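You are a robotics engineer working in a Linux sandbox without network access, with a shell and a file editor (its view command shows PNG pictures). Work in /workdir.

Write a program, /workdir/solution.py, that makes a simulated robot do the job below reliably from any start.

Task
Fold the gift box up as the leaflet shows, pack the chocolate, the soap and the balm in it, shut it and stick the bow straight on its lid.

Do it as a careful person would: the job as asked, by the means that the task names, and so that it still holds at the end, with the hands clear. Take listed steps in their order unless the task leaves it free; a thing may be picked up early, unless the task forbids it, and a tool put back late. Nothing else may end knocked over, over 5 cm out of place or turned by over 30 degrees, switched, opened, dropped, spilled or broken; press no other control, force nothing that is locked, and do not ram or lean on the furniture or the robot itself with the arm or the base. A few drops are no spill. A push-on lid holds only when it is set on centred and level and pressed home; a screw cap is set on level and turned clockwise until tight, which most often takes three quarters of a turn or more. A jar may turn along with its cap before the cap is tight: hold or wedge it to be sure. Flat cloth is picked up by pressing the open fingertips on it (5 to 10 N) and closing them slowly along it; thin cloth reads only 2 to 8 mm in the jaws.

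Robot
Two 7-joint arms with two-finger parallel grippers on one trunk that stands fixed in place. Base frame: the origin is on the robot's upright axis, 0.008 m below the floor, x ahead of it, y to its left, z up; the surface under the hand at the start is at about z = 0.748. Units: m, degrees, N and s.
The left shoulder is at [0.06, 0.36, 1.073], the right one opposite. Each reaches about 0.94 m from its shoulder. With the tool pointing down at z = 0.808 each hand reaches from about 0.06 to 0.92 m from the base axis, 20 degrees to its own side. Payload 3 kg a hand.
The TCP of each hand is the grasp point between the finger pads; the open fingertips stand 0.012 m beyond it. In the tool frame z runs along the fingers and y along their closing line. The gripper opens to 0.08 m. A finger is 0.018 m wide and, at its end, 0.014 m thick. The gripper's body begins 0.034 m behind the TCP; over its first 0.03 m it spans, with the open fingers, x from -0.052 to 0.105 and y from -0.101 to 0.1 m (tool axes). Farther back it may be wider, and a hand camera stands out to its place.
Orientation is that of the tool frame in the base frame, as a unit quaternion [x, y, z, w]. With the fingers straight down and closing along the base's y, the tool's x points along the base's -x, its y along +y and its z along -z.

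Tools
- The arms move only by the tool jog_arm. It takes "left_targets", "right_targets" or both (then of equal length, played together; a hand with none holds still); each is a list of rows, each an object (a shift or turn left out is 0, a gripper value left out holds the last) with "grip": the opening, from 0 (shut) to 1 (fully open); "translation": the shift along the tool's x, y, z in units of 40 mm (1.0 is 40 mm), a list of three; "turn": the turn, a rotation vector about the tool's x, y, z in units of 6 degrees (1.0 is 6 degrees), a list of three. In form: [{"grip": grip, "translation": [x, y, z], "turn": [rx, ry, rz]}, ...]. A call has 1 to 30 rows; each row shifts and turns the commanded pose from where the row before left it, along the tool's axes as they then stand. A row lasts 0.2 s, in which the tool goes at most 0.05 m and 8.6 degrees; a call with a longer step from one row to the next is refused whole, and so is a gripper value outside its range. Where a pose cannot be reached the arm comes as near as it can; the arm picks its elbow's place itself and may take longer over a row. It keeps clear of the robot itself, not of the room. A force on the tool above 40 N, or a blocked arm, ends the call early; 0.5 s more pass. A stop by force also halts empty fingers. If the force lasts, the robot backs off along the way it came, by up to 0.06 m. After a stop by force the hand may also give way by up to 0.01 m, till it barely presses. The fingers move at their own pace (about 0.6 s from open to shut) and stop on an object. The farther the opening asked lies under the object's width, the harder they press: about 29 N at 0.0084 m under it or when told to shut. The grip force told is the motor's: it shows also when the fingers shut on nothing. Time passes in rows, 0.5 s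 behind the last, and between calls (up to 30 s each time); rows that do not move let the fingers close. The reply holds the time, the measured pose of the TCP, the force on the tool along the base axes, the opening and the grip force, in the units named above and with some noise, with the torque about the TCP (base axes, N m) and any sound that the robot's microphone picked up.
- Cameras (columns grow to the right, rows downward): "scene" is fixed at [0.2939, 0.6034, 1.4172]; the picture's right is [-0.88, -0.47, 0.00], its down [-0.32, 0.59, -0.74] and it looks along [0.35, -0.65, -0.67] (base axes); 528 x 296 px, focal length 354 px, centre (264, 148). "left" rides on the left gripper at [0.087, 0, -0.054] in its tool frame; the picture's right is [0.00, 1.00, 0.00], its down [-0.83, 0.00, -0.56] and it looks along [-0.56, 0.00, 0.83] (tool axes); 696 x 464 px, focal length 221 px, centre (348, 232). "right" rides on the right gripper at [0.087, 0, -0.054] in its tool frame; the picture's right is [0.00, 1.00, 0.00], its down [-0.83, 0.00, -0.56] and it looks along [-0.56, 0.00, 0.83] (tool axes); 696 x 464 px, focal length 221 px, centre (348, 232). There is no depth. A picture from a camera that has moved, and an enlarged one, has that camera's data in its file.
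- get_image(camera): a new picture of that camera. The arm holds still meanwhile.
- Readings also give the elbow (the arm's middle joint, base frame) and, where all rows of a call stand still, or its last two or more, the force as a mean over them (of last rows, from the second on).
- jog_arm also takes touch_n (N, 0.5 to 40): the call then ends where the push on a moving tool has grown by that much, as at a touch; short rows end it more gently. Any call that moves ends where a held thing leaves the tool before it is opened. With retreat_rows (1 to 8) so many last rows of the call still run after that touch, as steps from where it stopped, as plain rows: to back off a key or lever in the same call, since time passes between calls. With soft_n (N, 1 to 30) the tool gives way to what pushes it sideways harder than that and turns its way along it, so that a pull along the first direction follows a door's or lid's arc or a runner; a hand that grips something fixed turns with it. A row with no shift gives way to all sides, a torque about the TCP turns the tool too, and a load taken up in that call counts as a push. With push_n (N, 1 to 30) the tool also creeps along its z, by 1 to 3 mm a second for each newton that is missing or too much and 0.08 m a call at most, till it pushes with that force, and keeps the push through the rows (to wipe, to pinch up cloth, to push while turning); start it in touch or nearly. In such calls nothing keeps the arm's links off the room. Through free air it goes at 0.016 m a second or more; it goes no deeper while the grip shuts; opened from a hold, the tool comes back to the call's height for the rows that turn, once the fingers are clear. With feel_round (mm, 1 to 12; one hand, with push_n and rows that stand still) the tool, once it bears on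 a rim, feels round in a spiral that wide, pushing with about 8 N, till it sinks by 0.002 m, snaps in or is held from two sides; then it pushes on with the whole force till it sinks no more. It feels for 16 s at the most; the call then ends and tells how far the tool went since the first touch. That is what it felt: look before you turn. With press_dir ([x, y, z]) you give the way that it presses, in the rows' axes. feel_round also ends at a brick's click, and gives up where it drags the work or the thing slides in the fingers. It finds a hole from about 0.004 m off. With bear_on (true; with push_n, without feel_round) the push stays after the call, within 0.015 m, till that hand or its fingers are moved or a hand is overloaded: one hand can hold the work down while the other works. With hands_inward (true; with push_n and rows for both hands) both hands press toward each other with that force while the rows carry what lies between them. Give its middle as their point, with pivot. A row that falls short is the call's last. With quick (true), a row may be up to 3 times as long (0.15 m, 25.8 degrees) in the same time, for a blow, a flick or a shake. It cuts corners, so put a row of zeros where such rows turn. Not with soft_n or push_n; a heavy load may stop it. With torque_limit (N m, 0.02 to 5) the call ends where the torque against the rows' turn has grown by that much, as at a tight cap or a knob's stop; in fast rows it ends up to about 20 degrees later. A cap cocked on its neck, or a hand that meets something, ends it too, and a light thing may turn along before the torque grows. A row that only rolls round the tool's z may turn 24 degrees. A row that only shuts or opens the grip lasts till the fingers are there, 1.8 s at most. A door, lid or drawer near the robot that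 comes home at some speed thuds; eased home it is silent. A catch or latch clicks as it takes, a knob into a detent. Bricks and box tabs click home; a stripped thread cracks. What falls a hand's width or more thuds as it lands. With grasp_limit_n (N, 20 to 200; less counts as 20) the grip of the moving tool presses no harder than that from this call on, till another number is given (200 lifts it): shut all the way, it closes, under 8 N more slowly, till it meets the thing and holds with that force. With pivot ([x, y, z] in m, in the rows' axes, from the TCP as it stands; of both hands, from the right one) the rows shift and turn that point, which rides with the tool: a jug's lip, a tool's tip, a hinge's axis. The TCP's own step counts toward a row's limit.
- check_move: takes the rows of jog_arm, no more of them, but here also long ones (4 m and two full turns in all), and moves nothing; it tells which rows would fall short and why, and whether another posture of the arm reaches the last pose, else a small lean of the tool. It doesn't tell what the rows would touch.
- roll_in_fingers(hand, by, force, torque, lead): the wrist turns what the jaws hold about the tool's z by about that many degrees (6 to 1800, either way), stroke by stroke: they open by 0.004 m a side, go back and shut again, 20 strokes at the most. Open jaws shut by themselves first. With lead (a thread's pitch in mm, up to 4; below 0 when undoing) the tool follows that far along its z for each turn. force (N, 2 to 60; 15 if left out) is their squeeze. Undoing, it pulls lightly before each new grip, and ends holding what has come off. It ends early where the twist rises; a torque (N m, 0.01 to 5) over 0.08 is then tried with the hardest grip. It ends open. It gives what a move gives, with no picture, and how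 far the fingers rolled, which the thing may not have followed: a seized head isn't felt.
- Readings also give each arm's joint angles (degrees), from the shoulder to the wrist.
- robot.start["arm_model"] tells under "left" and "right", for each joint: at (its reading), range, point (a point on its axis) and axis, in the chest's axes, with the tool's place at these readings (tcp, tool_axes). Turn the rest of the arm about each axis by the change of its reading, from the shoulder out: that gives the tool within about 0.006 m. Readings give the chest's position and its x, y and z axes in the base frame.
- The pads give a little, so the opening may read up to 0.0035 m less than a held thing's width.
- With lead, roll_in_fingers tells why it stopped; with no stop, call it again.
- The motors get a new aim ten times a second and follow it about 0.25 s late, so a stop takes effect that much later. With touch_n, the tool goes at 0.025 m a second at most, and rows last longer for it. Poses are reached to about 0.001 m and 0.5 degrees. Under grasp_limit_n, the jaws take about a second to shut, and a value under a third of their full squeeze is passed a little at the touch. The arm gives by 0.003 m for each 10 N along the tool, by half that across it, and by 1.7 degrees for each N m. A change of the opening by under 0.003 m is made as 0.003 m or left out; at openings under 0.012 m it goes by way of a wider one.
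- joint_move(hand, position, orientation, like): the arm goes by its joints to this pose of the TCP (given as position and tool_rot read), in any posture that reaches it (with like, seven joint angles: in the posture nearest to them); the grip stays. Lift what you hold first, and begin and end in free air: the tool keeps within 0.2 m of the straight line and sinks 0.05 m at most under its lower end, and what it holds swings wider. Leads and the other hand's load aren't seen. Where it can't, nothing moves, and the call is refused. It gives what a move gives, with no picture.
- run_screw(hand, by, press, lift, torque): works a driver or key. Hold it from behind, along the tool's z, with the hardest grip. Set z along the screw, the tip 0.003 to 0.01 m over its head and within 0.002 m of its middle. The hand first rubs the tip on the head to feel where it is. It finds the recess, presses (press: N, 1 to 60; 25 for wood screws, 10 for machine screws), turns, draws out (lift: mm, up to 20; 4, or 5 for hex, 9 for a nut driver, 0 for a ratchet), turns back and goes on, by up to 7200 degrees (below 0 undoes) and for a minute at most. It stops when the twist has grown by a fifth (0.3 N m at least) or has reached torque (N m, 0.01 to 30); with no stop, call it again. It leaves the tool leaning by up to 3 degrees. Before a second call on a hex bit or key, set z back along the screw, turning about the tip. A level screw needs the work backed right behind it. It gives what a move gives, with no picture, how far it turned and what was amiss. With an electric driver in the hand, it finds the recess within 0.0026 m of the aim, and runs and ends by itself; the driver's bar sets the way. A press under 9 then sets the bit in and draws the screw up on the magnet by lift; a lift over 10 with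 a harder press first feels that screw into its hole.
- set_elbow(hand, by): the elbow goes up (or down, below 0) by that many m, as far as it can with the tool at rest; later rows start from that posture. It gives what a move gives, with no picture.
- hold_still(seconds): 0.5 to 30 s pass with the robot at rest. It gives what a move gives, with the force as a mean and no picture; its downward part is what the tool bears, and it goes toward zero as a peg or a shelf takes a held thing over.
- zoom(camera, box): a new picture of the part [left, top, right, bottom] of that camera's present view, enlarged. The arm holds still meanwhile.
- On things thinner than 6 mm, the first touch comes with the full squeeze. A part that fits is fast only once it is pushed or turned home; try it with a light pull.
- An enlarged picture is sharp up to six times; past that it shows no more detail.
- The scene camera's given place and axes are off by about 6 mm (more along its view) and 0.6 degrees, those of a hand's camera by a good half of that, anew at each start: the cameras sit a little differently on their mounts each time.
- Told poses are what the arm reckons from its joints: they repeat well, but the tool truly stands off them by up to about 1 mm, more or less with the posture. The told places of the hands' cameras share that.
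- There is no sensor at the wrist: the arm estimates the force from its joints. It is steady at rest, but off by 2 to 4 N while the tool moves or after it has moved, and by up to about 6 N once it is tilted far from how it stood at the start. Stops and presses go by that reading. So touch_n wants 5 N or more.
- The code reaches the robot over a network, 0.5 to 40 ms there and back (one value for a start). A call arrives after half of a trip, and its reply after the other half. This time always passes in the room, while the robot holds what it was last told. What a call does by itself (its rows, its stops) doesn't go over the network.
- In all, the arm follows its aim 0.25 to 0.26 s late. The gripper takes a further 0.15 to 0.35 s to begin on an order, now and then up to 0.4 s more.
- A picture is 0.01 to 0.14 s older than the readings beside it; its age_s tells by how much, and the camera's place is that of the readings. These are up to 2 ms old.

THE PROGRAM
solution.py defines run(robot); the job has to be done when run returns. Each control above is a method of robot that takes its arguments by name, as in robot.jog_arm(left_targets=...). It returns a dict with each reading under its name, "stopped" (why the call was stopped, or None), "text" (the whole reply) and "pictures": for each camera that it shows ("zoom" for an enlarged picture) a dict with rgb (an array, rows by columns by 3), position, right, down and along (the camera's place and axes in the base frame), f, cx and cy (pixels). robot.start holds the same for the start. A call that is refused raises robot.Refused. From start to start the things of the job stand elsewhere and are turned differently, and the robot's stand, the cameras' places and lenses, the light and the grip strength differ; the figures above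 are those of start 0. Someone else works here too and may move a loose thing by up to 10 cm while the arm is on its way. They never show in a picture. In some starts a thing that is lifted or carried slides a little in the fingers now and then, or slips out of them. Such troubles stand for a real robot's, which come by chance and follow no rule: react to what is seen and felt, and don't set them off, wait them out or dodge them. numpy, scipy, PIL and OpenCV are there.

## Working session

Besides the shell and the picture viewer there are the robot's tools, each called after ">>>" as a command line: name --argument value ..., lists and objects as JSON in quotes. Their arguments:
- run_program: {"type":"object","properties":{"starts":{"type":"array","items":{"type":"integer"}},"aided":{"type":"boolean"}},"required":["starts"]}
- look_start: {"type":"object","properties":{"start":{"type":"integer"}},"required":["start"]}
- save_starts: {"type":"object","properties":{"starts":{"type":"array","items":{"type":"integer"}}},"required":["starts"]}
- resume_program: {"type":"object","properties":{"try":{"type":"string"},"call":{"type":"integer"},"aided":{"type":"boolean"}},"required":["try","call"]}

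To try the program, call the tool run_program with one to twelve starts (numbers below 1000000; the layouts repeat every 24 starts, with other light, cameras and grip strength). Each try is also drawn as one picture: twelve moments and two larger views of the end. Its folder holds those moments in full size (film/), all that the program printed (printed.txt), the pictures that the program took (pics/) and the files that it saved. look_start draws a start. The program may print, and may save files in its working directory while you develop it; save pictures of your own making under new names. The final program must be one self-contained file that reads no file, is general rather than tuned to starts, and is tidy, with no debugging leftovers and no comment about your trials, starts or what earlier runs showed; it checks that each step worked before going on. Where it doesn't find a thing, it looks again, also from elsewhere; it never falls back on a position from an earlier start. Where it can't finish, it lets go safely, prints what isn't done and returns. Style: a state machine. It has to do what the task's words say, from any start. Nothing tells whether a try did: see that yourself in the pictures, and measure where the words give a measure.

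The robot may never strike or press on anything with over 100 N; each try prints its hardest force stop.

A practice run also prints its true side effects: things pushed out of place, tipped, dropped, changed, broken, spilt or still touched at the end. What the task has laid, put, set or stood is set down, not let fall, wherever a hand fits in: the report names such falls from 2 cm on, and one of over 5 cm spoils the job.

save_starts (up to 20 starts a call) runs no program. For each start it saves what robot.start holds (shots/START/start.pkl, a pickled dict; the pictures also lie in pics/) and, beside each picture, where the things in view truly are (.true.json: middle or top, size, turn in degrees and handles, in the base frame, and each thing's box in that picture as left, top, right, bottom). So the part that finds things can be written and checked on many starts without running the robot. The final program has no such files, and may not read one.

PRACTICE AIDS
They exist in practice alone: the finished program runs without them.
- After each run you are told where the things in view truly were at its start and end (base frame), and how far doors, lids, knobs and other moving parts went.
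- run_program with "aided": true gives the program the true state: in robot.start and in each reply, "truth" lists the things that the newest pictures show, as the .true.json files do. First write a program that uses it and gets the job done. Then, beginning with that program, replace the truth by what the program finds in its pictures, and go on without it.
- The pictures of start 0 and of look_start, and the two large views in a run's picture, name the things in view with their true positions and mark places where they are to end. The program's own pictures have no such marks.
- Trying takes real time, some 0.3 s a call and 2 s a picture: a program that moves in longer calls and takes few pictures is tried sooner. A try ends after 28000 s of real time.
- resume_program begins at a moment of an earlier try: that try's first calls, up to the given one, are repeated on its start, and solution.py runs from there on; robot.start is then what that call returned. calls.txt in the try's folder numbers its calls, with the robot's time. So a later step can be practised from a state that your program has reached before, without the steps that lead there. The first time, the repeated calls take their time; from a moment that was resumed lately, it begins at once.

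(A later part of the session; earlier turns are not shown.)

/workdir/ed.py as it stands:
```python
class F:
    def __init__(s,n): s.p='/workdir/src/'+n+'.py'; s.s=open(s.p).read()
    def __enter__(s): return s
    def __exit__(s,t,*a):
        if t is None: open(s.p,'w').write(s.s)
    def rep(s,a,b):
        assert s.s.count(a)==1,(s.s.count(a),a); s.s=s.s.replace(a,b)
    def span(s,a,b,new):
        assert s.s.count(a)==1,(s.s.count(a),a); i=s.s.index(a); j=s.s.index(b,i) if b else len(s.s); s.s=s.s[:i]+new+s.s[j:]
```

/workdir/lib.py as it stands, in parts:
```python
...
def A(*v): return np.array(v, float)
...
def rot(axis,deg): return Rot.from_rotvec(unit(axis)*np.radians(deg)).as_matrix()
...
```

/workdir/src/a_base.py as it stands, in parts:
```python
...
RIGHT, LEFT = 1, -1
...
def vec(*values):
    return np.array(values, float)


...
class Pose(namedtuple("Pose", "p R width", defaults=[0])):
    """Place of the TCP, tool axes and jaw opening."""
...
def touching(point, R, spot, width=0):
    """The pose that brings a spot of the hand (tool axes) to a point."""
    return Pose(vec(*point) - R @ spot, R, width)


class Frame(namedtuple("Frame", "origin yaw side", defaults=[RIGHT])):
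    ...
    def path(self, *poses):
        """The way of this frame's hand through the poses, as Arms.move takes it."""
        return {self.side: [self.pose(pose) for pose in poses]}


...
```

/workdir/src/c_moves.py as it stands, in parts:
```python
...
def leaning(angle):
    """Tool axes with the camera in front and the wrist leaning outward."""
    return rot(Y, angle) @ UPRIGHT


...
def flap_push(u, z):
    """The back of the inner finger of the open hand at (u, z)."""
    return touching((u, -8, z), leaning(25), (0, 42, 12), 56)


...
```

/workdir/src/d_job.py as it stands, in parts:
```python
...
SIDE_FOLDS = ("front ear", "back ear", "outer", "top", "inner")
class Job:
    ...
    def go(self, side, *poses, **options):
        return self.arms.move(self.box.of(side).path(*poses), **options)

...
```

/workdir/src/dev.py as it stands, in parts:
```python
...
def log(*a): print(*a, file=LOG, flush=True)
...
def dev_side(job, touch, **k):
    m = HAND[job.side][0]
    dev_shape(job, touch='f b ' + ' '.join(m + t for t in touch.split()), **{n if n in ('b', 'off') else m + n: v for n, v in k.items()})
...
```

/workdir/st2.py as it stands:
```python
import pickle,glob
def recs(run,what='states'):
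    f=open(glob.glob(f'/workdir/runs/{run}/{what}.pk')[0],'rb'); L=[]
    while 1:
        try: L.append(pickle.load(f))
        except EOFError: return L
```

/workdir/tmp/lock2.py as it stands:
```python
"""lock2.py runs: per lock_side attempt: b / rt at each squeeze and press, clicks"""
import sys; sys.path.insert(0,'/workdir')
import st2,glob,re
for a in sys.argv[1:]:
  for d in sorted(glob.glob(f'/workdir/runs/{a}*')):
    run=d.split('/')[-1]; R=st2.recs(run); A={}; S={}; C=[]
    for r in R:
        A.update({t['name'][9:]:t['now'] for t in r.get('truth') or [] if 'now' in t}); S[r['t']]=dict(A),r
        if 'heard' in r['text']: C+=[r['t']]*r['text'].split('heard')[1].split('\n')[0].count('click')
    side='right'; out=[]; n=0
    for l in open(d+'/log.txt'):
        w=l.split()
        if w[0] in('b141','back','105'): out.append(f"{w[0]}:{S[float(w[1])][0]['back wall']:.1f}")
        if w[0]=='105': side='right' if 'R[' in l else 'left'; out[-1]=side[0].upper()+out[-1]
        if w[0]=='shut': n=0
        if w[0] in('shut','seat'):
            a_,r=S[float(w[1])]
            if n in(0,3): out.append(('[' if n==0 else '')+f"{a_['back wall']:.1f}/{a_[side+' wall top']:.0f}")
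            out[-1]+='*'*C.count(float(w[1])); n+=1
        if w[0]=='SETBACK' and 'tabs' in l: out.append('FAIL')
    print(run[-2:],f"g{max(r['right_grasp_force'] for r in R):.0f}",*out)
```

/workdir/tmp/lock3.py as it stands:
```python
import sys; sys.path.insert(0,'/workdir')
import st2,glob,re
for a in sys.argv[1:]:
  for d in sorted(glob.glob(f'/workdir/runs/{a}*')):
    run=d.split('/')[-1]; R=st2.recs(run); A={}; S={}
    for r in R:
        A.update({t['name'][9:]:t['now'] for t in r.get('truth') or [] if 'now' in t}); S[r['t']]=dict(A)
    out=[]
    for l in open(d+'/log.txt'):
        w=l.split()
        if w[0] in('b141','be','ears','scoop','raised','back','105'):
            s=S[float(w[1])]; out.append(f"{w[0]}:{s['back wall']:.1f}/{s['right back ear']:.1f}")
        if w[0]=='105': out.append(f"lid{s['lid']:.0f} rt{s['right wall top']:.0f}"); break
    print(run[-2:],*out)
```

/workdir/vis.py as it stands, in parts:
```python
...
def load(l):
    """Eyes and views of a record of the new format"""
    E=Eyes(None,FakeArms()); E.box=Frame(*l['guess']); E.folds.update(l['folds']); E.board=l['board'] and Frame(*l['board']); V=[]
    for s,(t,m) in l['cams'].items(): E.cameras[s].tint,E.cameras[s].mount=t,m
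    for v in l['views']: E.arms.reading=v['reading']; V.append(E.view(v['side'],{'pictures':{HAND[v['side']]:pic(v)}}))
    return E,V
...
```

```bash
cd /workdir && python3 tmp/lock2.py 068 066; python3 tmp/lock3.py 068 066; sed -n '/^lock_side/,$p' runs/068*74*/log.txt | cut -c1-170 | head -90
```

```text
63 g29 b141:141.6 back:84.1 R105:81.2 [82.7/72 83.6/75 [83.4/71 83.4/76 [83.4/70 83.5/76 [83.2/71 83.3/76 [83.2/71 83.9/87 FAIL R105:83.8 [83.8/82 84.5/88** L105:89.2 [89.2/77** 89.2/90
70 g28 b141:142.0 back:84.8 R105:83.6 [85.6/75** 87.1/90 L105:89.2 [89.2/78** 89.2/90
72 g44 b141:141.0 back:84.3 R105:83.0 [85.3/74 85.2/77 [84.7/79** 87.1/91 L105:89.8 [88.1/73 88.1/76 [88.1/72 88.1/78 [88.1/73 88.1/78 [88.1/82** 89.2/92
73 g38 b141:141.3 back:84.1 R105:83.5 [85.4/74 85.0/77 [84.4/80** 86.8/91 L105:89.0 [89.0/73 89.0/77 [89.0/84** 89.0/91
74 g42 b141:140.3 back:83.0 R105:81.3 [83.2/73 83.5/74 [83.3/74 83.4/75 [83.4/76 83.3/75 [83.1/71 83.3/75 [83.1/70 83.2/75 FAIL back:82.9 R105:82.9 R105:77.7 R105:76.3
75 g31 b141:141.7 back:84.6 R105:83.6 [85.7/75 85.5/77 [85.4/81** 87.1/90 L105:89.0 [89.0/73 89.0/78 [89.0/83** 89.0/91
76 g37 b141:141.4 back:84.2 R105:83.9 [85.5/76** 87.0/90 L105:89.4 [89.4/79** 89.4/91
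77 g41 b141:141.2 back:84.2 R105:81.2 [83.1/71 83.3/78 [83.4/77 83.8/87 [84.0/86** 86.1/89 L105:88.9 [88.9/75** 88.9/92
78 g33 b141:141.5 back:84.4 R105:83.8 [84.8/73 84.6/77 [84.2/81** 87.1/90 L105:90.5 [90.5/79** 90.5/90
79 g35 b141:140.9 back:84.0 R105:83.3 [85.0/76** 87.0/92 L105:89.9 [89.9/73 89.9/74 [89.9/75 89.9/77 [89.9/78** 89.9/92
57 g25 b141:139.8 back:83.3 R105:82.3 [84.5/72 84.3/78 [84.2/77** 86.7/91 L105:90.1 [90.1/79** 90.1/90
63 g28 b141:141.9
66 g29 b141:141.6 back:84.5 R105:83.6 [85.3/76** 87.1/89 L105:89.5 [89.5/77** 89.5/90
67 g21 b141:141.1 back:84.0 R105:83.7 [85.1/74** 87.0/91 L105:89.4 [89.4/78** 89.4/91
68 g26 b141:141.7 back:84.5 R105:83.9 [85.1/72** 87.1/89 L105:90.0 [90.0/79** 90.0/91
69 g30 b141:140.6 back:83.8 R105:82.8 [85.4/75** 87.0/90 L105:89.8 [89.8/79** 89.8/91
70 g28 b141:141.1 back:84.0 R105:82.8 [85.0/77** 87.1/90 L105:89.1 [89.1/76** 89.1/90
71 g26 b141:141.6 back:84.3 R105:83.5 [85.4/72 85.1/77 [84.6/81** 87.0/90 L105:89.1 [89.1/77** 89.1/90
63 b141:141.6/-4.9 be:90.2/142.8 ears:83.4/142.8 scoop:72.3/79.6 raised:72.3/89.3 back:84.1/80.5 105:81.2/96.4 lid9 rt73
70 b141:142.0/-5.4 be:89.1/143.9 ears:84.3/143.9 scoop:74.6/143.9 raised:74.6/89.5 back:84.8/84.1 105:83.6/91.0 lid10 rt87
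72 b141:141.0/-4.1 be:89.4/143.1 ears:83.7/143.1 scoop:74.3/143.1 raised:74.3/89.2 back:84.3/84.1 105:83.0/90.0 lid12 rt79
73 b141:141.3/-4.5 be:88.4/144.7 ears:83.6/144.7 scoop:74.0/144.7 raised:74.0/89.3 back:84.1/85.7 105:83.5/90.8 lid11 rt86
74 b141:140.3/-3.2 be:88.8/143.4 ears:82.3/143.4 scoop:73.4/81.4 raised:73.0/89.6 back:83.0/81.6 105:81.3/95.8 lid9 rt75
75 b141:141.7/-5.0 be:88.9/142.5 ears:84.0/142.5 scoop:74.3/142.5 raised:74.3/89.0 back:84.6/84.3 105:83.6/90.8 lid10 rt87
76 b141:141.4/-4.6 be:90.4/144.4 ears:83.7/144.4 scoop:74.0/144.4 raised:74.0/89.3 back:84.2/85.4 105:83.9/90.7 lid10 rt89
77 b141:141.2/-4.3 be:88.2/141.6 ears:83.6/141.6 scoop:74.0/141.6 raised:74.0/89.1 back:84.2/80.5 105:81.2/96.1 lid11 rt74
78 b141:141.5/-4.7 be:89.3/145.1 ears:83.9/145.1 scoop:74.5/145.1 raised:74.5/89.7 back:84.4/86.0 105:83.8/90.1 lid10 rt88
79 b141:140.9/-3.9 be:90.8/142.0 ears:83.3/142.0 scoop:74.0/142.0 raised:74.0/89.4 back:84.0/83.6 105:83.3/90.0 lid11 rt78
57 b141:139.8/-2.7 be:87.9/141.3 ears:82.7/141.3 scoop:73.6/141.3 raised:73.6/89.1 back:83.3/82.8 105:82.3/94.3 lid12 rt81
63 b141:141.9/-8.2
66 b141:141.6/-4.9 be:90.7/144.2 ears:83.9/144.2 scoop:74.5/84.3 raised:74.2/90.5 back:84.5/84.4 105:83.6/92.5 lid10 rt86
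67 b141:141.1/-4.2 be:89.0/146.1 ears:83.5/146.1 scoop:74.2/146.1 raised:74.2/89.5 back:84.0/86.5 105:83.7/90.4 lid10 rt87
68 b141:141.7/-5.0 be:89.4/146.4 ears:83.9/146.4 scoop:74.3/146.4 raised:74.3/89.7 back:84.5/86.7 105:83.9/90.0 lid10 rt88
69 b141:140.6/-3.5 be:88.1/142.1 ears:83.2/142.1 scoop:73.9/142.1 raised:73.9/89.0 back:83.8/83.3 105:82.8/91.7 lid12 rt80
70 b141:141.1/-4.2 be:89.6/143.1 ears:83.4/143.1 scoop:73.9/143.1 raised:73.9/89.4 back:84.0/83.5 105:82.8/89.9 lid10 rt76
71 b141:141.6/-4.9 be:89.3/143.4 ears:83.7/143.4 scoop:74.1/143.4 raised:74.1/89.5 back:84.3/84.8 105:83.5/90.8 lid9 rt86
lock_side 152.7
  105 159.5 b=81 rbe=96 rfe=90 ri=28 ro=90 rt=75 | 0,1,0 y1 R[73,-7,60]F[0,3,2]w37.6
  shut 165.7 b=83 rbe=90 ri=107 rt=73 | 0,1,0 y1 R[83,-7,30]F[2,0,0]w6.3
  seat 166.9  | 0,1,0 y1 R[83,-8,30]F[0,0,0]w8.5
  seat 168.2 ri=105 | 0,1,0 y1 R[82,-7,28]F[2,-2,8]w8.7
  seat 169.1  | -1,1,0 y1 R[83,-7,28]F[4,-4,10]w6.3
  seat 170.4  | -1,1,0 y1 R[83,-7,28]F[2,2,1]w6.3
  shut 172.9  | 0,1,0 y1 R[83,-7,29]F[0,-1,-1]w6.1
  seat 174.1 ri=107 rt=71 | 0,1,0 y1 R[83,-8,30]F[-1,-1,0]w8.5
  seat 175.8 ri=105 rt=73 | 0,1,0 y1 R[82,-7,28]F[1,-6,10]w8.7
   ! 176.8 stopped in row 1 (right hand): the force on the tool passed its limit at 40 N (the reading
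  seat 178.1 rt=75 | -1,2,0 y1 R[83,-7,28]F[1,-2,10]w6.3
  seat 179.6  | 0,1,0 y1 R[84,-7,28]F[-1,-2,0]w6.3
  shut 182.2  | 0,1,0 y-0 R[84,-8,30]F[-1,1,0]w6.3
  seat 183.4 ri=108 rt=71 | 0,1,0 y-0 R[84,-8,30]F[-2,0,-1]w8.5
  seat 185.1 ri=105 rt=73 | 0,1,0 y1 R[82,-7,28]F[1,-4,11]w8.9
   ! 186.2 stopped in row 1 (right hand): the force on the tool passed its limit at 40 N (the reading
  seat 187.7 rt=75 | -1,1,0 y1 R[83,-6,28]F[2,-2,10]w6.3
  seat 189.4  | 0,0,0 y-0 R[83,-8,28]F[0,2,0]w6.3
  shut 192.3 ri=109 rt=71 | -1,1,0 y-0 R[83,-7,30]F[0,0,2]w6.1
  seat 193.6 ri=107 | 0,1,0 y-0 R[83,-7,30]F[-2,-1,2]w8.5
  seat 195.5 ri=104 rt=74 | -1,1,0 y-0 R[82,-7,28]F[2,-5,16]w8.9
  seat 196.6 ri=106 | -1,1,0 y1 R[83,-7,28]F[3,-4,17]w6.3
  seat 198.4  | 0,0,0 y-0 R[84,-8,28]F[-2,1,2]w6.1
  shut 201.1 ri=110 rt=70 | -1,1,0 y1 R[83,-8,30]F[-1,0,2]w6.1
  seat 202.3 ri=108 | -1,1,0 y1 R[83,-8,30]F[-2,0,2]w8.5
  seat 204.2 ri=104 rt=74 | -1,1,0 y1 R[82,-7,28]F[3,-5,15]w8.9
  seat 205.1  | -2,2,0 y1 R[82,-7,28]F[4,-5,17]w6.3
  seat 206.8  | 0,1,0 y-0 R[83,-8,29]F[-1,0,0]w6.3
  done 210.5 rbe=82 rfe=86 ri=64 ro=50 rt=43 | 0,1,0 y1
SETBACK the side wall's tabs did not click home
  last 210.5  | -1,1,0 y1 L[60,-56,48]F[1,-2,-1]w1.8 R[200,-30,170]F[-1,2,1]w40.4
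let_go 210.5
hold_front 219.7
  fit#5 0.94 d[0,15 y-4] err[1,-2,0 y0] front=54/53 back=76/77 lid=84/85 fe=81/80 be=85/82 o=50/50 t=16/42 i=173/62
  pinch 230.3 b=77 f=54 rfe=80 ri=62 | -1,1,0 y-0 L[60,-83,39]F[-1,-1,-1]w1.8
right_back 232.1
  back 242.8 b=83 f=90 rfe=87 | 0,0,0 y-0
lock_side 242.8
  105 249.8 rbe=99 rfe=95 ri=-46 ro=70 rt=140 | -3,2,0 y1 R[74,-5,76]F[10,-4,29]w37.4
   ! 251.8 stopped in row 1 (right hand): the force on the tool passed its limit at 45 N (the reading
SETBACK stopped in row 1 (right hand): the force on the tool passed its limit at 45 N
  last 251.8 rbe=88 rfe=88 ri=-1 ro=67 rt=102 | -3,2,0 y1 L[62,-55,48]F[0,-1,0]w1.9 R[71,-4,76]F[-1,1,7]w36.9
let_go 251.8
hold_front 263.4
  fit#7 0.84 d[-2,15 y-4] err[0,-1,0 y-1] front=53/52 back=76/76 lid=84/85 fe=80/80 be=82/82 o=48/50 t=105/76 i=89/4
  pinch 274.4 b=76 f=53 rbe=82 rfe=80 ri=4 ro=50 rt=76 | 0,1,0 y1 L[60,-84,38]F[-1,0,1]w1.8
right_back 276.1
lock_side 276.1
  105 282.9 f=90 rbe=116 rfe=90 ri=-10 ro=90 rt=89 | -1,1,0 y1 R[70,-7,79]F[1,-3,28]w38.9
   ! 284.9 stopped in row 1 (right hand): the force on the tool passed its limit at 49 N (the reading
SETBACK stopped in row 1 (right hand): the force on the tool passed its limit at 49 N
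  last 284.9 rbe=91 ri=0 ro=79 | -2,2,0 y1 L[61,-55,48]F[3,1,-1]w1.8 R[67,-5,80]F[-1,2,8]w44.2
let_go 284.9
hold_front 296.4
  fit#9 0.82 d[-1,13 y-4] err[0,-1,0 y-1] front=53/52 back=75/75 lid=83/83 fe=81/80 be=81/82 o=48/50 t=105/76 i=90/4
  pinch 310.5 f=53 rbe=82 rfe=80 ri=4 ro=50 rt=76 | 0,1,0 y1 L[60,-84,38]F[0,1,0]w1.8
right_back 312.2
lock_side 312.2
  105 319.1 f=89 rbe=116 rfe=91 ri=-10 ro=90 rt=88 | -1,2,0 y1 R[70,-7,78]F[4,-4,27]w37.4
   ! 320.1 stopped in row 1 (right hand): the force on the tool passed its limit at 41 N (the reading
SETBACK stopped in row 1 (right hand): the force on the tool passed its limit at 41 N
  last 320.1 rbe=101 rfe=89 ri=-5 ro=87 rt=83 | -1,2,0 y1 L[61,-55,48]F[2,0,-1]w1.9 R[68,-6,79]F[0,1,5]w34.3
let_go 320.1
```

```bash
cd /workdir && cat dry2.py tmp/lift.py; cat geo.py | head -80
```

```text
"""dry2.py STARTS.. : kinematic run of the aided build; prints warnings merged over the starts"""
import sys,pickle,os,inspect,collections
os.environ['OMP_NUM_THREADS']=os.environ['OPENBLAS_NUM_THREADS']='1'
import numpy as np
from lib import *
import kin,dry,ut
rd=lambda n:open('/workdir/src/'+n).read()
HEAD=rd('a_base.py')+rd('b_eyes.py')+rd('c_moves.py'); JOB=rd('d_job.py'); SRC=HEAD+JOB+rd('dev.py'); FIRST=HEAD.count('\n')
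EDGE={0: (0.434, 0.0), 1: (0.452, 5.0), 2: (0.426, 2.5), 3: (0.452, -2.5), 4: (0.456, 7.0), 5: (0.48, -4.5), 6: (0.484, -2.25), 7: (0.476, -4.25), 8: (0.452, -2.5), 9: (0.43, -1.0), 10: (0.486, -6.0), 11: (0.462, 1.0), 12: (0.474, -2.75), 13: (0.49, -4.5), 14: (0.462, -1.5), 15: (0.484, -3.0), 16: (0.486, 0.75), 17: (0.454, -0.75), 18: (0.492, -3.25), 19: (0.47, -2.25), 20: (0.498, -2.5), 21: (0.466, 3.5), 22: (0.47, 6.0), 23: (0.426, 1.25)}
class D(dry.Dry):
    def where(s):
        f=sys._getframe(); out=None
        while f:
            if f.f_code.co_filename=='solution.py' and f.f_code.co_name!='run': out=(f.f_lineno-FIRST,f.f_code.co_name)
            f=f.f_back
        return out
    def report(s,note):
        if note: s.W[note.split()[0][0]+'.SHORT']=(-1000*float(note.split()[-1]) if note[-1].isdigit() else -1,0)
        for n,(d,i) in s.W.items(): s.warn.append((s.where(),n,d))
    def joint_move(s,hand,position,orientation,like=None):
        q0=s.q[hand]; c=(A(*position),Rot.from_quat(orientation).as_matrix()); q1,e=dry.near(hand,*c,like); s.W={}
        for f in np.linspace(0,1,9)[1:]:
            s.q[hand]=q0+(q1-q0)*f; s.c[hand]=kin.fk(hand,s.q[hand])[:2]; s.check([hand])
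        s.c[hand]=c; s.report('JM SHORT' if e>0.002 else ''); s.t+=3
        s.phases[hand].append({'at':s.where(),'like':tuple(like),'poses':[c],'q':[q1],'o':s.B and s.B.o}); return s.read()
    def check(s,hs,i=0):
        dry.Dry.check(s,hs,i)
        if sys._getframe(1).f_code.co_name=='jog_arm':
            for h in hs: s.phases[h][-1]['poses'].append(s.c[h]); s.phases[h][-1]['q'].append(s.q[h])
    def read(s):
        r=dry.Dry.read(s); r['text']='t: '+r['text'][3:]
        if sys._getframe(1).f_code.co_filename.endswith('dry.py'): r['text']+='\nheard: click'
        return r
def one(a):
    k,geom=a
    os.makedirs(f'/workdir/tmp/d{k}',exist_ok=True); os.chdir(f'/workdir/tmp/d{k}')
    G={}; exec(compile(SRC,'solution.py','exec'),G)
    R=D(*dry.start([str(k)])); R.warn=[]; R.geom=geom; R.start.update({n:kin.ST[n] for n in('chest position','arm_model')}); R.phases={h:[{'at':(0,'start'),'like':None,'poses':[R.c[h]],'q':[R.q[h]]}] for h in kin.M}
    class B: pass
    def shape(job,**kw):
        b=B(); b.o=job.box.origin/1000; b.R=rot(Z,job.box.yaw); R.note_(b,**kw); G['ANG'].update(kw)
    G.update(DRY=True,dev_shape=shape,dev_state=lambda *a:0,dev_thing=lambda *a:0,dev_reading=lambda r:0)
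    G['dev_truth'](R.start); E=G['Eyes']; tf=G['true_frame']; Fr=G['Frame']; packed={}
    class V: balance=lambda s:0
    def cal(s,*a): s.box=tf()
    def furn(s,v):
        o=s.box.origin; s.edge=Fr(A(EDGE[k][0]*1000+4,o[1],o[2]),EDGE[k][1]-90); s.board=tf('chocolate').moved(-43.5,69.5); s.board.origin[2]=o[2]
    def gift(s,v,n,around,reach):
        t=tf(n); t.origin[2]=G['TRUTH'][n]['foot_top_z'][0]*1000
        if n=='bow': t=t.moved(yaw=float(os.environ.get('BOWYAW',0)))
        if n in packed: t=s.box.moved(*G['GIFTS'][n].place)
        if np.abs(t.origin-around)[:2].max()<reach: s.gifts[n]=t; return t
    E.view=lambda s,side:V(); E.overlay=E.calibrate=cal; E.find_furniture=furn; E.find_gift=gift; E.fit=lambda s,v,f:s.folds.update(f)
    G['dev_thing']=lambda j,n:packed.update({n:1}); G['Job'].holds=lambda s,n:True; G['dev_end']=lambda j:0
    def stop(j): raise SystemError
    G['dev_setback']=stop
    try: G['run'](R)
    except SystemError: print(k,'setback in',G['STATE'][0])
    pass; return k,R.warn,R.t,R.phases
if __name__=='__main__':
    from multiprocessing import Pool
    geom='-g' in sys.argv; ks=[int(x) for x in sys.argv[1:] if x[0]!='-'] or range(24)
    res=Pool().map(one,[(k,geom) for k in ks]); W=collections.defaultdict(dict)
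    for k,w,t,_ in res:
        for at,n,d in w: W[at,n][k]=min(d,W[at,n].get(k,99))
    L=collections.defaultdict(list)
    for (at,n),v in sorted(W.items()): k=min(v,key=v.get); L[at].append(f'{n}:{v[k]:.0f}'+(f'(s{k} x{len(v)})' if len(ks)>1 else ''))
    for at,l in L.items(): print(*at,*l)
    print('t',round(res[0][2])); pickle.dump({k:p for k,_,_,p in res},open('/workdir/tmp/phases.pkl','wb'))
import sys; sys.path.insert(0,'/workdir')
import numpy as np, geo, dry2, kin, dry, json, glob
from scipy.spatial import ConvexHull
from lib import *
def one(k):
    out={}
    chk=dry2.D.check
    def check(s,hs,i=0):
        chk(s,hs,i); w=s.where()
        G=sys._getframe(); 
        while G.f_code.co_filename!='solution.py': G=G.f_back
        G=G.f_globals
        H={h:geo.hand(s.c[h][0]*1000,s.c[h][1],s.w[h]*1000) for h in kin.M}
        T=G['TRUTH']; z0=T['gift box']['centre'][2]*1000
        if w[1] not in('pick_gift','pack_gift'):
          bd=G['true_frame']('chocolate').moved(-43.5,69.5)
          for h in hs:
            for n,q in H[h].items():
                if q[:,2].min()-z0>45: continue
                p=geo.hs(q); m=(abs(bd.local(p)[:,:2])<(85,140)).all(1)
                if m.any() and p[m,2].min()-z0<42: key=(w,h[0]+n+'/board'); out[key]=min(out.get(key,99),p[m,2].min()-z0)
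        if w[1]=='fold_back' and s.w['right']>0.01 and not out.get('done'):
            low=G['front_pinch'](15); R=s.c['left'][1]@(np.diag([-1,1,1])@low.R@np.diag([1,-1,1])).T; o=s.c['left'][0]*1000-R@(low.p*(-1,1,1))
            tilt=-min(19.5,np.degrees(np.arcsin(max(o[2]-z0,0)/337)))
            for n,q in geo.panels(T=(rot(X,tilt),A(0,-56,0))).items():
                p=geo.samp(q)@R.T+o
                for m,hq in H['right'].items():
                    d=geo.dist(hq,p)
                    if d<20: key=(w,m+'/'+n); out[key]=min(out.get(key,99),d)
            out['seen']=1
        elif out.get('seen'): out['done']=1
    dry2.D.check=check
    dry2.one((k,False)); dry2.D.check=chk; out.pop('seen'); out.pop('done'); return out
if __name__=='__main__':
    from multiprocessing import Pool
    R=Pool().map(one,range(24)); keys=sorted({k for r in R for k in r})
    for k in keys:
        v={i:r[k] for i,r in enumerate(R) if k in r}; i=min(v,key=v.get); print(k,round(v[i]),f's{i} x{len(v)}')
"""clearance checker, box frame, mm. panels(angles) ; hand(p,R,w) ; clear(...) ; draw(...)"""
import numpy as np, cv2
from scipy.spatial import ConvexHull
from lib import A,unit,rot,X,Y,Z,frame
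EAR=[(0,2.3),(48.5,2.3),(52.5,6),(52.5,42.5),(27,56.5),(0,58.5)]
WING=[(0,3),(22,12),(37,27),(52.5,50),(52.5,87),(0,106)]
def panels(**k):
    g=lambda n:k.get(n,0)
    P={}
    def add(n,o,a,b,pts): P[n]=np.array([o+a*x+b*y for x,y in pts])
    rc=lambda w,h:[(-w,0),(w,0),(w,h),(-w,h)]
    add('base',A(0,-56,0),X,Y,rc(85.7,112))
    for n,s in(('f',-1),('b',1)):
        R=rot(X,s*g(n)); d=R@Y*s; nn=R@Z; o=A(0,56*s,0)
        add(n,o,X,d,rc(83.5,60))
        for m,t in(('l',-1),('r',1)):
            e=np.radians(g(m+n+'e')); add(m+n+'e',o+X*83.5*t,X*t*np.cos(e)+nn*np.sin(e),d,EAR)
    o=o+d*60; R=rot(X,g('b')+g('lid')); d=R@Y; nn=R@Z
    add('lid',o,X,d,rc(77.5,110))
    for m,t in(('l',-1),('r',1)):
        e=np.radians(g(m+'w')); add(m+'w',o+X*77.5*t,X*t*np.cos(e)+nn*np.sin(e),d,WING)
    add('tuck',o+d*110,X,rot(X,g('b')+g('lid')+g('tuck'))@Y,[(-74,0),(74,0),(74,35),(68,49),(54,55),(-54,55),(-68,49),(-74,35)])
    for m,t in(('l',-1),('r',1)):
        o=A(85.7*t,0,0); a=0
        for n,L,w0,w1 in(('o',60,56,56),('t',4.7,55,55),('i',59.5,54,51)):
            a+=np.radians(g(m+n)); d=X*t*np.cos(a)+Z*np.sin(a)
            add(m+n,o,Y,d,[(-w0,0),(w0,0),(w1,L),(-w1,L)]); o=o+d*L
    if 'T' in k:
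        R,c=k['T']; P={n:(q-c)@R.T+c for n,q in P.items()}
    return P
def fr(*L): return np.array([(x,y,z) for z,x0,x1,y0,y1 in L for x in(x0,x1) for y in(y0,y1)],float)
def hand(p,R,w=0):
    H={}
    for n,s in(('f+',1),('f-',-1)):
        a=s*w/2
        H[n+'t']=fr((12,-9,9,a,a+s*14),(-6,-9,9,a,a+s*15))
        H[n+'k']=fr((-6,-9,9,a+s,a+s*15),(-25,-10.5,10.5,a+s,a+s*25),(-37,-10.5,10.5,a+s,a+s*25))
    H['body']=fr((-35,-19,19,-100,100),(-60,-26,26,-102,102),(-100,-31,31,-102,102),(-125,-31,31,-98,98))
    H['block']=fr((-48,-52,-30,-20,20),(-85,-52,-30,-20,20))
    H['cam']=fr((-48,72,106,-15,15),(-85,72,108,-15,15))
    H['brk']=fr((-62,25,72,-15,15),(-85,25,72,-15,15))
    H['wrist']=np.array([(46*np.cos(t),46*np.sin(t),z) for t in np.arange(12)*np.pi/6 for z in(-108,-260)])
    return {n:q@R.T+p for n,q in H.items()}
def samp(q,d=2.5):
    c=q.mean(0); out=[]
    for a,b in zip(q,np.roll(q,-1,0)):
        n=int(np.linalg.norm(b-a)/d)+1; e=a+(b-a)*(np.arange(n)/n)[:,None]
        out+=[c+(e-c)*s for s in np.linspace(1,0.05,12)]
    return np.vstack(out)
def hs(q):
    h=ConvexHull(q); E={tuple(sorted((s[i],s[i-1]))) for s in h.simplices for i in range(3)}
    return np.vstack([q[a]+(q[b]-q[a])*np.linspace(0,1,25)[:,None] for a,b in E])
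def dist(q,pts):
    e=ConvexHull(q).equations
    return (pts@e[:,:3].T+e[:,3]).max(1).min()
def clear(H,P=None,H2=None,lim=8,edge=-1e9):
    out=[]
    S={n:samp(q) for n,q in (P or {}).items()}
    S.update({'o.'+n:hs(q) for n,q in (H2 or {}).items()})
    for n,q in H.items():
        s=hs(q); d=np.maximum(s[:,2]+0.75,edge-s[:,1]).min()
        if d<lim: out.append(f'{n}/table {d:.0f}')
        lo,hi=q.min(0)-lim,q.max(0)+lim
        for m,s in S.items():
            s=s[((s>lo)&(s<hi)).all(1)]
            if len(s):
                d=dist(q,s)
                if d<lim: out.append(f'{n}/{m} {d:.0f}')
    return ', '.join(out)
def draw(scenes,out,views=((0,0),(90,0),(0,90)),S=300,sc=0.6,c=(0,0,70)):
    rows=[]
    for az,el in views:
        row=[]
        V=rot(Z,az)@rot(X,-el)
        for items in scenes:
            im=np.full((S,S,3),255,np.uint8)
            f=lambda q:np.int32(np.c_[S/2+sc*((q-c)@V[:,0]),S/2-sc*((q-c)@V[:,2])]*8)
            for D,col in zip(items,[(60,60,220),(200,80,0),(0,150,0)]):
                for n,q in D.items(): cv2.polylines(im,[cv2.convexHull(f(q))],True,col,1,cv2.LINE_AA,3)
            row.append(im)
```

```bash
cd /workdir && time python3 tmp/lift.py 2>&1 | tail -30; cat > tmp/gm.py <<'E'
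"""gm.py RUN: when did gifts move (before packing)"""
import sys; sys.path.insert(0,'/workdir')
import st2,glob,numpy as np,pickle
for a in sys.argv[1:]:
  for d in sorted(glob.glob(f'/workdir/runs/{a}*')):
    run=d.split('/')[-1]; R=st2.recs(run); P={}; out=[]
    T=[(float(l.split()[1]),l.split()[0]) for l in open(d+'/log.txt') if l[0].islower() and len(l.split())==2]
    tp=min([t for t,n in T if n=='begin_packing']+[1e9])
    for r in R:
        if r['t']>tp+8: break
        for t in r.get('truth') or []:
            if t['name'] in('soap','balm','bow','chocolate'):
                p=np.array(t['centre'])*1000
                if t['name'] in P and np.linalg.norm(p-P[t['name']][0])>2: out.append(f"{t['name']} {P[t['name']][1]:.0f}-{r['t']:.0f} {np.round(p-P[t['name']][0])[:2]} y{t['yaw']-P[t['name']][2]:.0f}")
                P[t['name']]=p,r['t'],t['yaw']
    if out: print(run,*out,sep=' | ')
E
python3 tmp/gm.py 065 066 068
```

```text
((127, 'slide_blank'), 'rbody/board') 38 s2 x8
((137, 'slide_blank'), 'rbody/board') 40 s2 x9
((173, 'fold_back'), 'cam/ri') 16 s16 x24
((173, 'fold_back'), 'rbody/board') 40 s7 x21
((176, 'fold_back'), 'body/rw') 20 s12 x24
((176, 'fold_back'), 'cam/rbe') 12 s12 x24
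((176, 'fold_back'), 'cam/ri') 14 s21 x24
((176, 'fold_back'), 'rbody/board') 37 s7 x20
((177, 'fold_back'), 'rbody/board') 37 s7 x19
((181, 'fold_back'), 'rbody/board') 40 s1 x17
((256, 'fold_ears'), 'rblock/board') 39 s0 x11
((261, 'fold_ears'), 'rwrist/board') 42 s0 x2
((272, 'fold_ears'), 'rbody/board') 38 s15 x9
((281, 'raise_side'), 'rblock/board') 30 s0 x21
((281, 'raise_side'), 'rbody/board') 41 s0 x23
((281, 'raise_side'), 'rf+k/board') 25 s15 x14
((281, 'raise_side'), 'rf+t/board') 23 s6 x4
((281, 'raise_side'), 'rf-k/board') 29 s15 x10
((284, 'raise_side'), 'rblock/board') 32 s0 x20
((319, 'lock_side'), 'rf-k/board') 40 s1 x23
((319, 'lock_side'), 'rf-t/board') 25 s2 x23
((601, 'insert_wings'), 'rbody/board') 15 s8 x20
((605, 'insert_wings'), 'rbody/board') 22 s7 x18
065_start55 | soap 156-158 [-2. 25.] y0
065_start57 | chocolate 262-264 [  2. -11.] y1 | soap 262-264 [  1. -11.] y1 | balm 262-264 [  1. -10.] y1 | bow 212-282 [ 3. -9.] y1 | chocolate 289-291 [  3. -12.] y1 | soap 289-291 [  1. -12.] y1 | balm 289-291 [  1. -10.] y1 | bow 289-291 [ 2. -9.] y2
065_start61 | soap 169-171 [ 0. 10.] y1
065_start63 | soap 166-168 [ 0. 15.] y1 | soap 245-247 [-4. 34.] y4 | soap 322-324 [ 4. 32.] y23
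065_start64 | soap 154-156 [ 3. 10.] y1
068_start63 | soap 171-174 [-4. 25.] y0 | soap 249-251 [-4. 30.] y1 | soap 272-274 [ 0. -7.] y-12
068_start79 | soap 160-162 [ 0. 13.] y1
real	1m9.603s
user	2m14.463s
sys	0m0.573s
```

```bash
cd /workdir && sed -n '281p;284p;319p;601p;605p' src/d_job.py; for r in 068_start79 065_start61 065_start64; do awk '$2>150 && $2<175' runs/$r/log.txt | cut -c1-110 | grep -v seat; done; awk '$2>160 && $2<290' runs/068_start63/log.txt | cut -c1-60 | grep -v -e seat -e shut
```

```text
        self.arms.move(self.held.path(front_hold(), tipped, tipped)
        self.arms.move(self.held.path(front_hold().shifted(z=-3))
        self.go(side, *[flap_push(*stage) for stage in (
        self.both(wing_nip(150, 97), wing_nip(162, 97), step=10)
        self.both(*[wing_nip(angle, 97) for angle in (150, 138, 122)], step=10)
  back 156.8 b=84 lid=11 rbe=84 ro=44 rw=2 | -1,2,0 y0
lock_side 156.8
  105 164.0 rbe=90 rfe=90 ri=23 ro=90 rt=78 | -1,2,0 y0 R[73,-8,61]F[3,-1,1]w37.3
  shut 170.3 ri=104 rt=76 | -1,2,0 y0 R[84,-8,32]F[1,-3,4]w6.4
   ! 173.3 heard: click, click
  scoop 152.5 b=74 ri=8 ro=18 rt=9 | -2,3,0 y1
  raised 158.8 rbe=90 rfe=86 ri=1 ro=90 rt=1 | -1,2,0 y-0
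right_back 158.8
  back 166.4 b=84 lid=10 rbe=85 | 0,1,0 y-0
lock_side 166.4
  105 172.8 rbe=90 rfe=90 ri=13 rt=87 | 0,1,0 y-0 R[73,-7,61]F[2,-1,2]w38.2
  back 150.5 b=84 lid=11 rbe=86 rw=2 | -1,0,0 y1
lock_side 150.5
  105 158.4 rbe=90 rfe=90 ri=11 rt=91 | -1,0,0 y1 R[73,-7,60]F[0,1,2]w36.8
  shut 164.8 b=85 ri=107 rt=73 | 0,0,0 y1 R[83,-7,31]F[0,2,3]w6.4
   ! 171.9 stopped in row 1 (left hand): the force on the tool passed its limit at 40 N (the readings
  back 168.5 b=84 lid=9 rbe=80 ro=43 | 0,2,0 y-1
lock_side 168.5
  105 175.4 b=81 rbe=96 rfe=90 ri=32 ro=90 rt=73 | 0,2,0 y0 
   ! 208.6 stopped in row 6 (right hand): the force on the t
  done 225.2 ri=95 rt=84 | -1,2,0 y0
  last 225.2  | -1,2,0 y0 L[60,-56,46]F[1,1,2]w1.9 R[200,-30
let_go 225.2
hold_front 234.1
  pinch 244.7 f=84 | 0,1,0 y1 L[60,-60,47]F[0,2,2]w1.9
right_back 245.8
lock_side 245.8
  105 252.7 f=90 ri=97 rt=82 | 0,1,0 y1 R[73,-7,61]F[2,0,1]w
   ! 262.8 heard: click, click
  bend 268.1 b=87 lid=-13 | 0,1,0 y1
  done 270.0  | 0,1,0 y1
hold_front 275.9
```

```bash
cd /workdir && awk '$2>240 && $2<295' runs/065_start57/log.txt | cut -c1-100 | grep -v -e seat -e shut; cat > tmp/gm2.py <<'E'
import sys; sys.path.insert(0,'/workdir')
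import st2,glob,numpy as np,pickle
from lib import rot,Z
for a in sys.argv[1:]:
  for d in sorted(glob.glob(f'/workdir/runs/{a}*')):
    run=d.split('/')[-1]; R=st2.recs(run); P={}; out=[]; B=None; ro={}; A={}
    T=[(float(l.split()[1]),l.split()[0]) for l in open(d+'/log.txt') if l[0].islower() and len(l.split())==2]
    for r in R:
        st=([n for t,n in T if t<r['t']] or [''])[-1]
        for t in r.get('truth') or []:
            if 'now' in t: A[t['name'][9:]]=t['now']
            if t['name']=='gift box': B=t
            if t['name'] in('soap','balm','bow','chocolate'):
                p=np.array(t['centre'])*1000
                if t['name'] in P and np.linalg.norm(p-P[t['name']][0])>15 and abs(p[2]-P[t['name']][0][2])<10 and p[2]<780 and st!='lock_side' and np.linalg.norm(p[:2]/1000-B['centre'][:2])>0.08: out.append(f"{t['name']} {st} {np.round(p-P[t['name']][0])[:2]}")
                P[t['name']]=p,r['t'],t['yaw']
        if (r['t'],'lock_side') in T: out.append(f"o{A['right outer wall']:.0f},{A['left outer wall']:.0f}")
        if (r['t'],'insert_wings') in T: out.append('bow@'+str(np.round((P['bow'][0]-np.array(B['centre'])*1000)@rot(Z,B['yaw']))[:2]))
    print(run,*out,sep=' | ')
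E
python3 tmp/gm2.py 063 065 066 068
```

```text
  be 246.0 b=90 lbe=142 lfe=80 lw=-3 | 1,2,0 y-1 L[76,51,41]F[1,0,0]w20.1
  ears 248.7  | 0,1,0 y0
raise_side 248.7
  scoop 252.3 li=9 lo=17 lt=10 | 1,4,0 y-2
  raised 258.9 lfe=90 li=1 lo=90 lt=1 lw=-1 | 0,2,0 y0
right_back 258.9
lock_side 258.9
   ! 264.0 stopped in row 8 (right hand): the force on the tool passed its limit at 46 N (the readin
  last 264.0 lo=64 | 32,2,6 y-2 t3 L[137,2,98]F[-6,2,1]w56.2 R[75,-55,45]F[-2,3,-2]w1.9
let_go 264.0
hold_front 273.9
  pinch 284.6 lbe=88 lfe=86 rw=-0 | -1,9,11 y0 t10 R[60,-56,47]F[0,3,-1]w1.9
right_back 285.7
lock_side 285.7
  105 292.6 lfe=89 li=10 lo=88 lt=93 | 2,2,0 y-1 L[73,-8,61]F[0,-1,1]w38.0
    balm 28,30,9 y0 t0
063_start48 | o87,0 | o90,90 | bow@[221.  46.]
063_start51 | o88,0 | o90,89 | bow@[296. 166.]
063_start52 | o43,0 | o90,89 | o90,90 | bow@[356. 131.] | bow@[358. 154.]
063_start53 | o43,0 | o90,90 | chocolate pick_gift [56. 28.] | bow@[314. 148.]
063_start54 | o88,0 | o90,0 | o90,89 | bow@[356. 196.]
063_start55 | o89,0 | o90,89
063_start56 | o43,0 | o90,88
063_start57 | o87,0 | o90,90
065_start55 | o89,0 | o90,87 | bow@[329. 143.]
065_start57 | o43,0 | o90,90 | o90,65 | chocolate make_room [-75. -25.]
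065_start58 | o90,0 | o90,90 | bow@[292. 125.]
065_start59 | o44,0 | o90,90 | bow@[293. 167.]
065_start60 | o89,0 | o90,89 | bow@[284. 189.]
065_start61 | o90,0 | o90,90 | bow@[348. 167.]
065_start62 | o44,0 | o90,90 | bow@[284. 139.]
065_start63 | o43,1 | o90,0 | o90,0 | o49,0
065_start64 | o89,0 | o90,90 | bow@[347. 171.]
065_start65 | o43,0 | o90,90 | bow@[289. 150.]
066_start57 | o43,0 | o90,90 | bow@[291. 119.]
066_start63
066_start66 | o45,0 | o90,89 | bow@[234.  34.]
066_start67 | o44,0 | o90,90 | bow@[315. 199.]
066_start68 | o44,0 | o90,89 | bow@[316. 211.]
066_start69 | o43,0 | o90,90 | bow@[347. 188.]
066_start70 | o44,0 | o90,90 | balm pick_gift [-45. -52.] | balm pick_gift [-12. -13.] | bow@[315. 246.]
066_start71 | o90,0 | o90,89 | bow@[265.  21.]
068_start63 | o43,1 | o90,0 | o90,90 | chocolate pick_gift [63. 24.]
068_start70 | o90,0 | o90,90 | bow@[313. 253.]
068_start72 | o44,0 | o90,90 | bow@[223.  46.]
068_start73 | o44,0 | o90,89 | bow@[278.  -4.]
068_start74 | o44,0 | o50,0 | o50,0 | o50,0
068_start75 | o43,0 | o90,90 | bow@[292. 162.]
068_start76 | o89,0 | o90,90 | bow@[354. 134.]
068_start77 | o42,0 | o90,90 | bow@[297. 141.]
068_start78 | o44,0 | o90,90 | bow@[356. 189.]
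068_start79 | o44,0 | o90,90 | bow@[317. 141.]
```

```bash
cd /workdir && cat > tmp/e.py <<'E'
import sys; sys.path.insert(0,'/workdir')
from ed import F
with F('c_moves') as f:
    f.rep('''def flap_roll(''','''def flap_catch(u, z):
    """The outer pad of the open hand at (u, z)."""
    return touching((u, -8, z), leaning(40), (0, -38, 12), 76)


def flap_roll(''')
    f.rep('''    ("wing", LEFT)''','''    ("upright", LEFT): (-40, 45, 65, 125, -45, 65, 30),
    ("wing", LEFT)''')
    f.rep('''SIDE_VIEW =''','''REACH = 802     # of the upright hand, from its shoulder
SIDE_VIEW =''')
with F('d_job') as f:
    f.rep("(66, 39, 22), (66, 42, 19)):","(66, 39, 22), (66, 42, 19), (66, 45, 16)):")
    f.rep('''        if side == RIGHT and self.eyes.folds["top", side] < 45:''','''        if side == RIGHT:''')
    f.span("        side, clicks = self.side, self.arms.clicks + 2","        self.go(side, flap_roll(90, 32, 25, 56)",'''        side, folds = self.side, self.eyes.folds
        if folds["outer", side] < 80:
            self.arms.clicks = 0
        self.go(side, Pose(vec(230, 0, 130), leaning(25), 56))
        dev_side(self, "fe be i t o", o=90, t=45, i=45)  #DEV
        if folds["top", side] + folds["inner", side] < 45:
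            self.go(side, *[flap_push(*stage) for stage in (
                (205, 67), (172, 66), (145, 82), (115, 96), (85, 98), (60, 92), (45, 80))])
        else:
            self.go(side, *[flap_catch(*stage) for stage in ((160, 30), (120, 32), (98, 38))],
                    step=15)
        folds.update({(name, side): 90 for name in SIDE_FOLDS})
''')
    f.rep("(24, 22, 21, 20, 20)","(23, 21, 19, 17, 17)")
    f.rep("if self.arms.clicks < clicks and","if self.arms.clicks < 2 and")
    f.rep("self.arms.clicks >= clicks","self.arms.clicks >= 2")
    f.rep("if self.arms.clicks < clicks:","if self.arms.clicks < 2:")
E
python3 tmp/e.py; sed -n 290,297p src/d_job.py; python3 dry2.py 0 15 | tail; python3 - <<'E'
import sys; sys.path.insert(0,'/workdir')
import subprocess,pickle,numpy as np
subprocess.run('python3 dry2.py',shell=True)
P=pickle.load(open('/workdir/tmp/phases.pkl','rb'))
for k,p in P.items():
    print(k,[np.round(x['o'][:2]*1000) for x in p['right'] if x['at'][1]=='begin_packing'],end=' ')
E
```

```text
        self.go(side, *[flap_lift(angle, min(103, 123 - angle / 3)) for angle in range(30, 91, 10)])
        self.arms.wait(2)
        self.go(side, flap_lift(65, 93), flap_lift(40), flap_lift(30, 150), SIDE_VIEW)
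        dev_state(self, "raised", "")  #DEV
        self.side_step, back = self.right_back, 75 if side == RIGHT else 89
        self.eyes.look(side, folds={"back": back, "lid": back + 9, ("outer", side): 44}, held=True)
        return self.right_back

184 fold_back rJ7:6(s15 x1)
235 hold_front lJ5:7(s15 x1)
236 hold_front lJ5:7(s15 x1)
559 fold_wings rJ2:7(s15 x1)
560 fold_wings rJ2:7(s15 x1)
t 434
150 grip_front lJ5:6(s7 x1)
151 grip_front lJ5:6(s7 x1)
172 fold_back lJ5:7(s7 x1)
184 fold_back rJ2:3(s5 x13) rJ7:0(s10 x4)
190 fold_back rJ2:5(s5 x10) rJ7:6(s10 x2)
198 fold_back lJ5:6(s7 x1)
234 hold_front lJ5:7(s1 x4)
235 hold_front lJ5:6(s1 x13)
236 hold_front lJ5:6(s1 x13)
558 fold_wings rJ2:8(s2 x1)
559 fold_wings rJ2:5(s2 x14)
560 fold_wings rJ2:5(s2 x14)
564 fold_wings rJ2:7(s2 x1)
t 434
0 [array([570.,  40.])] 1 [array([568., 143.])] 2 [array([569., 214.])] 3 [array([570.,  94.])] 4 [array([569., 150.])] 5 [array([569., 142.])] 6 [array([570.,  40.])] 7 [array([570., 148.])] 8 [array([570.,  80.])] 9 [array([570., 103.])] 10 [array([569., 146.])] 11 [array([570.,  94.])] 12 [array([570.,  66.])] 13 [array([568., 159.])] 14 [array([570., 130.])] 15 [array([567., 171.])] 16 [array([570.,  80.])] 17 [array([570.,  54.])] 18 [array([572., 175.])] 19 [array([570.,  40.])] 20 [array([577., 161.])] 21 [array([570., 122.])] 22 [array([569., 134.])] 23 [array([568., 187.])] 
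```

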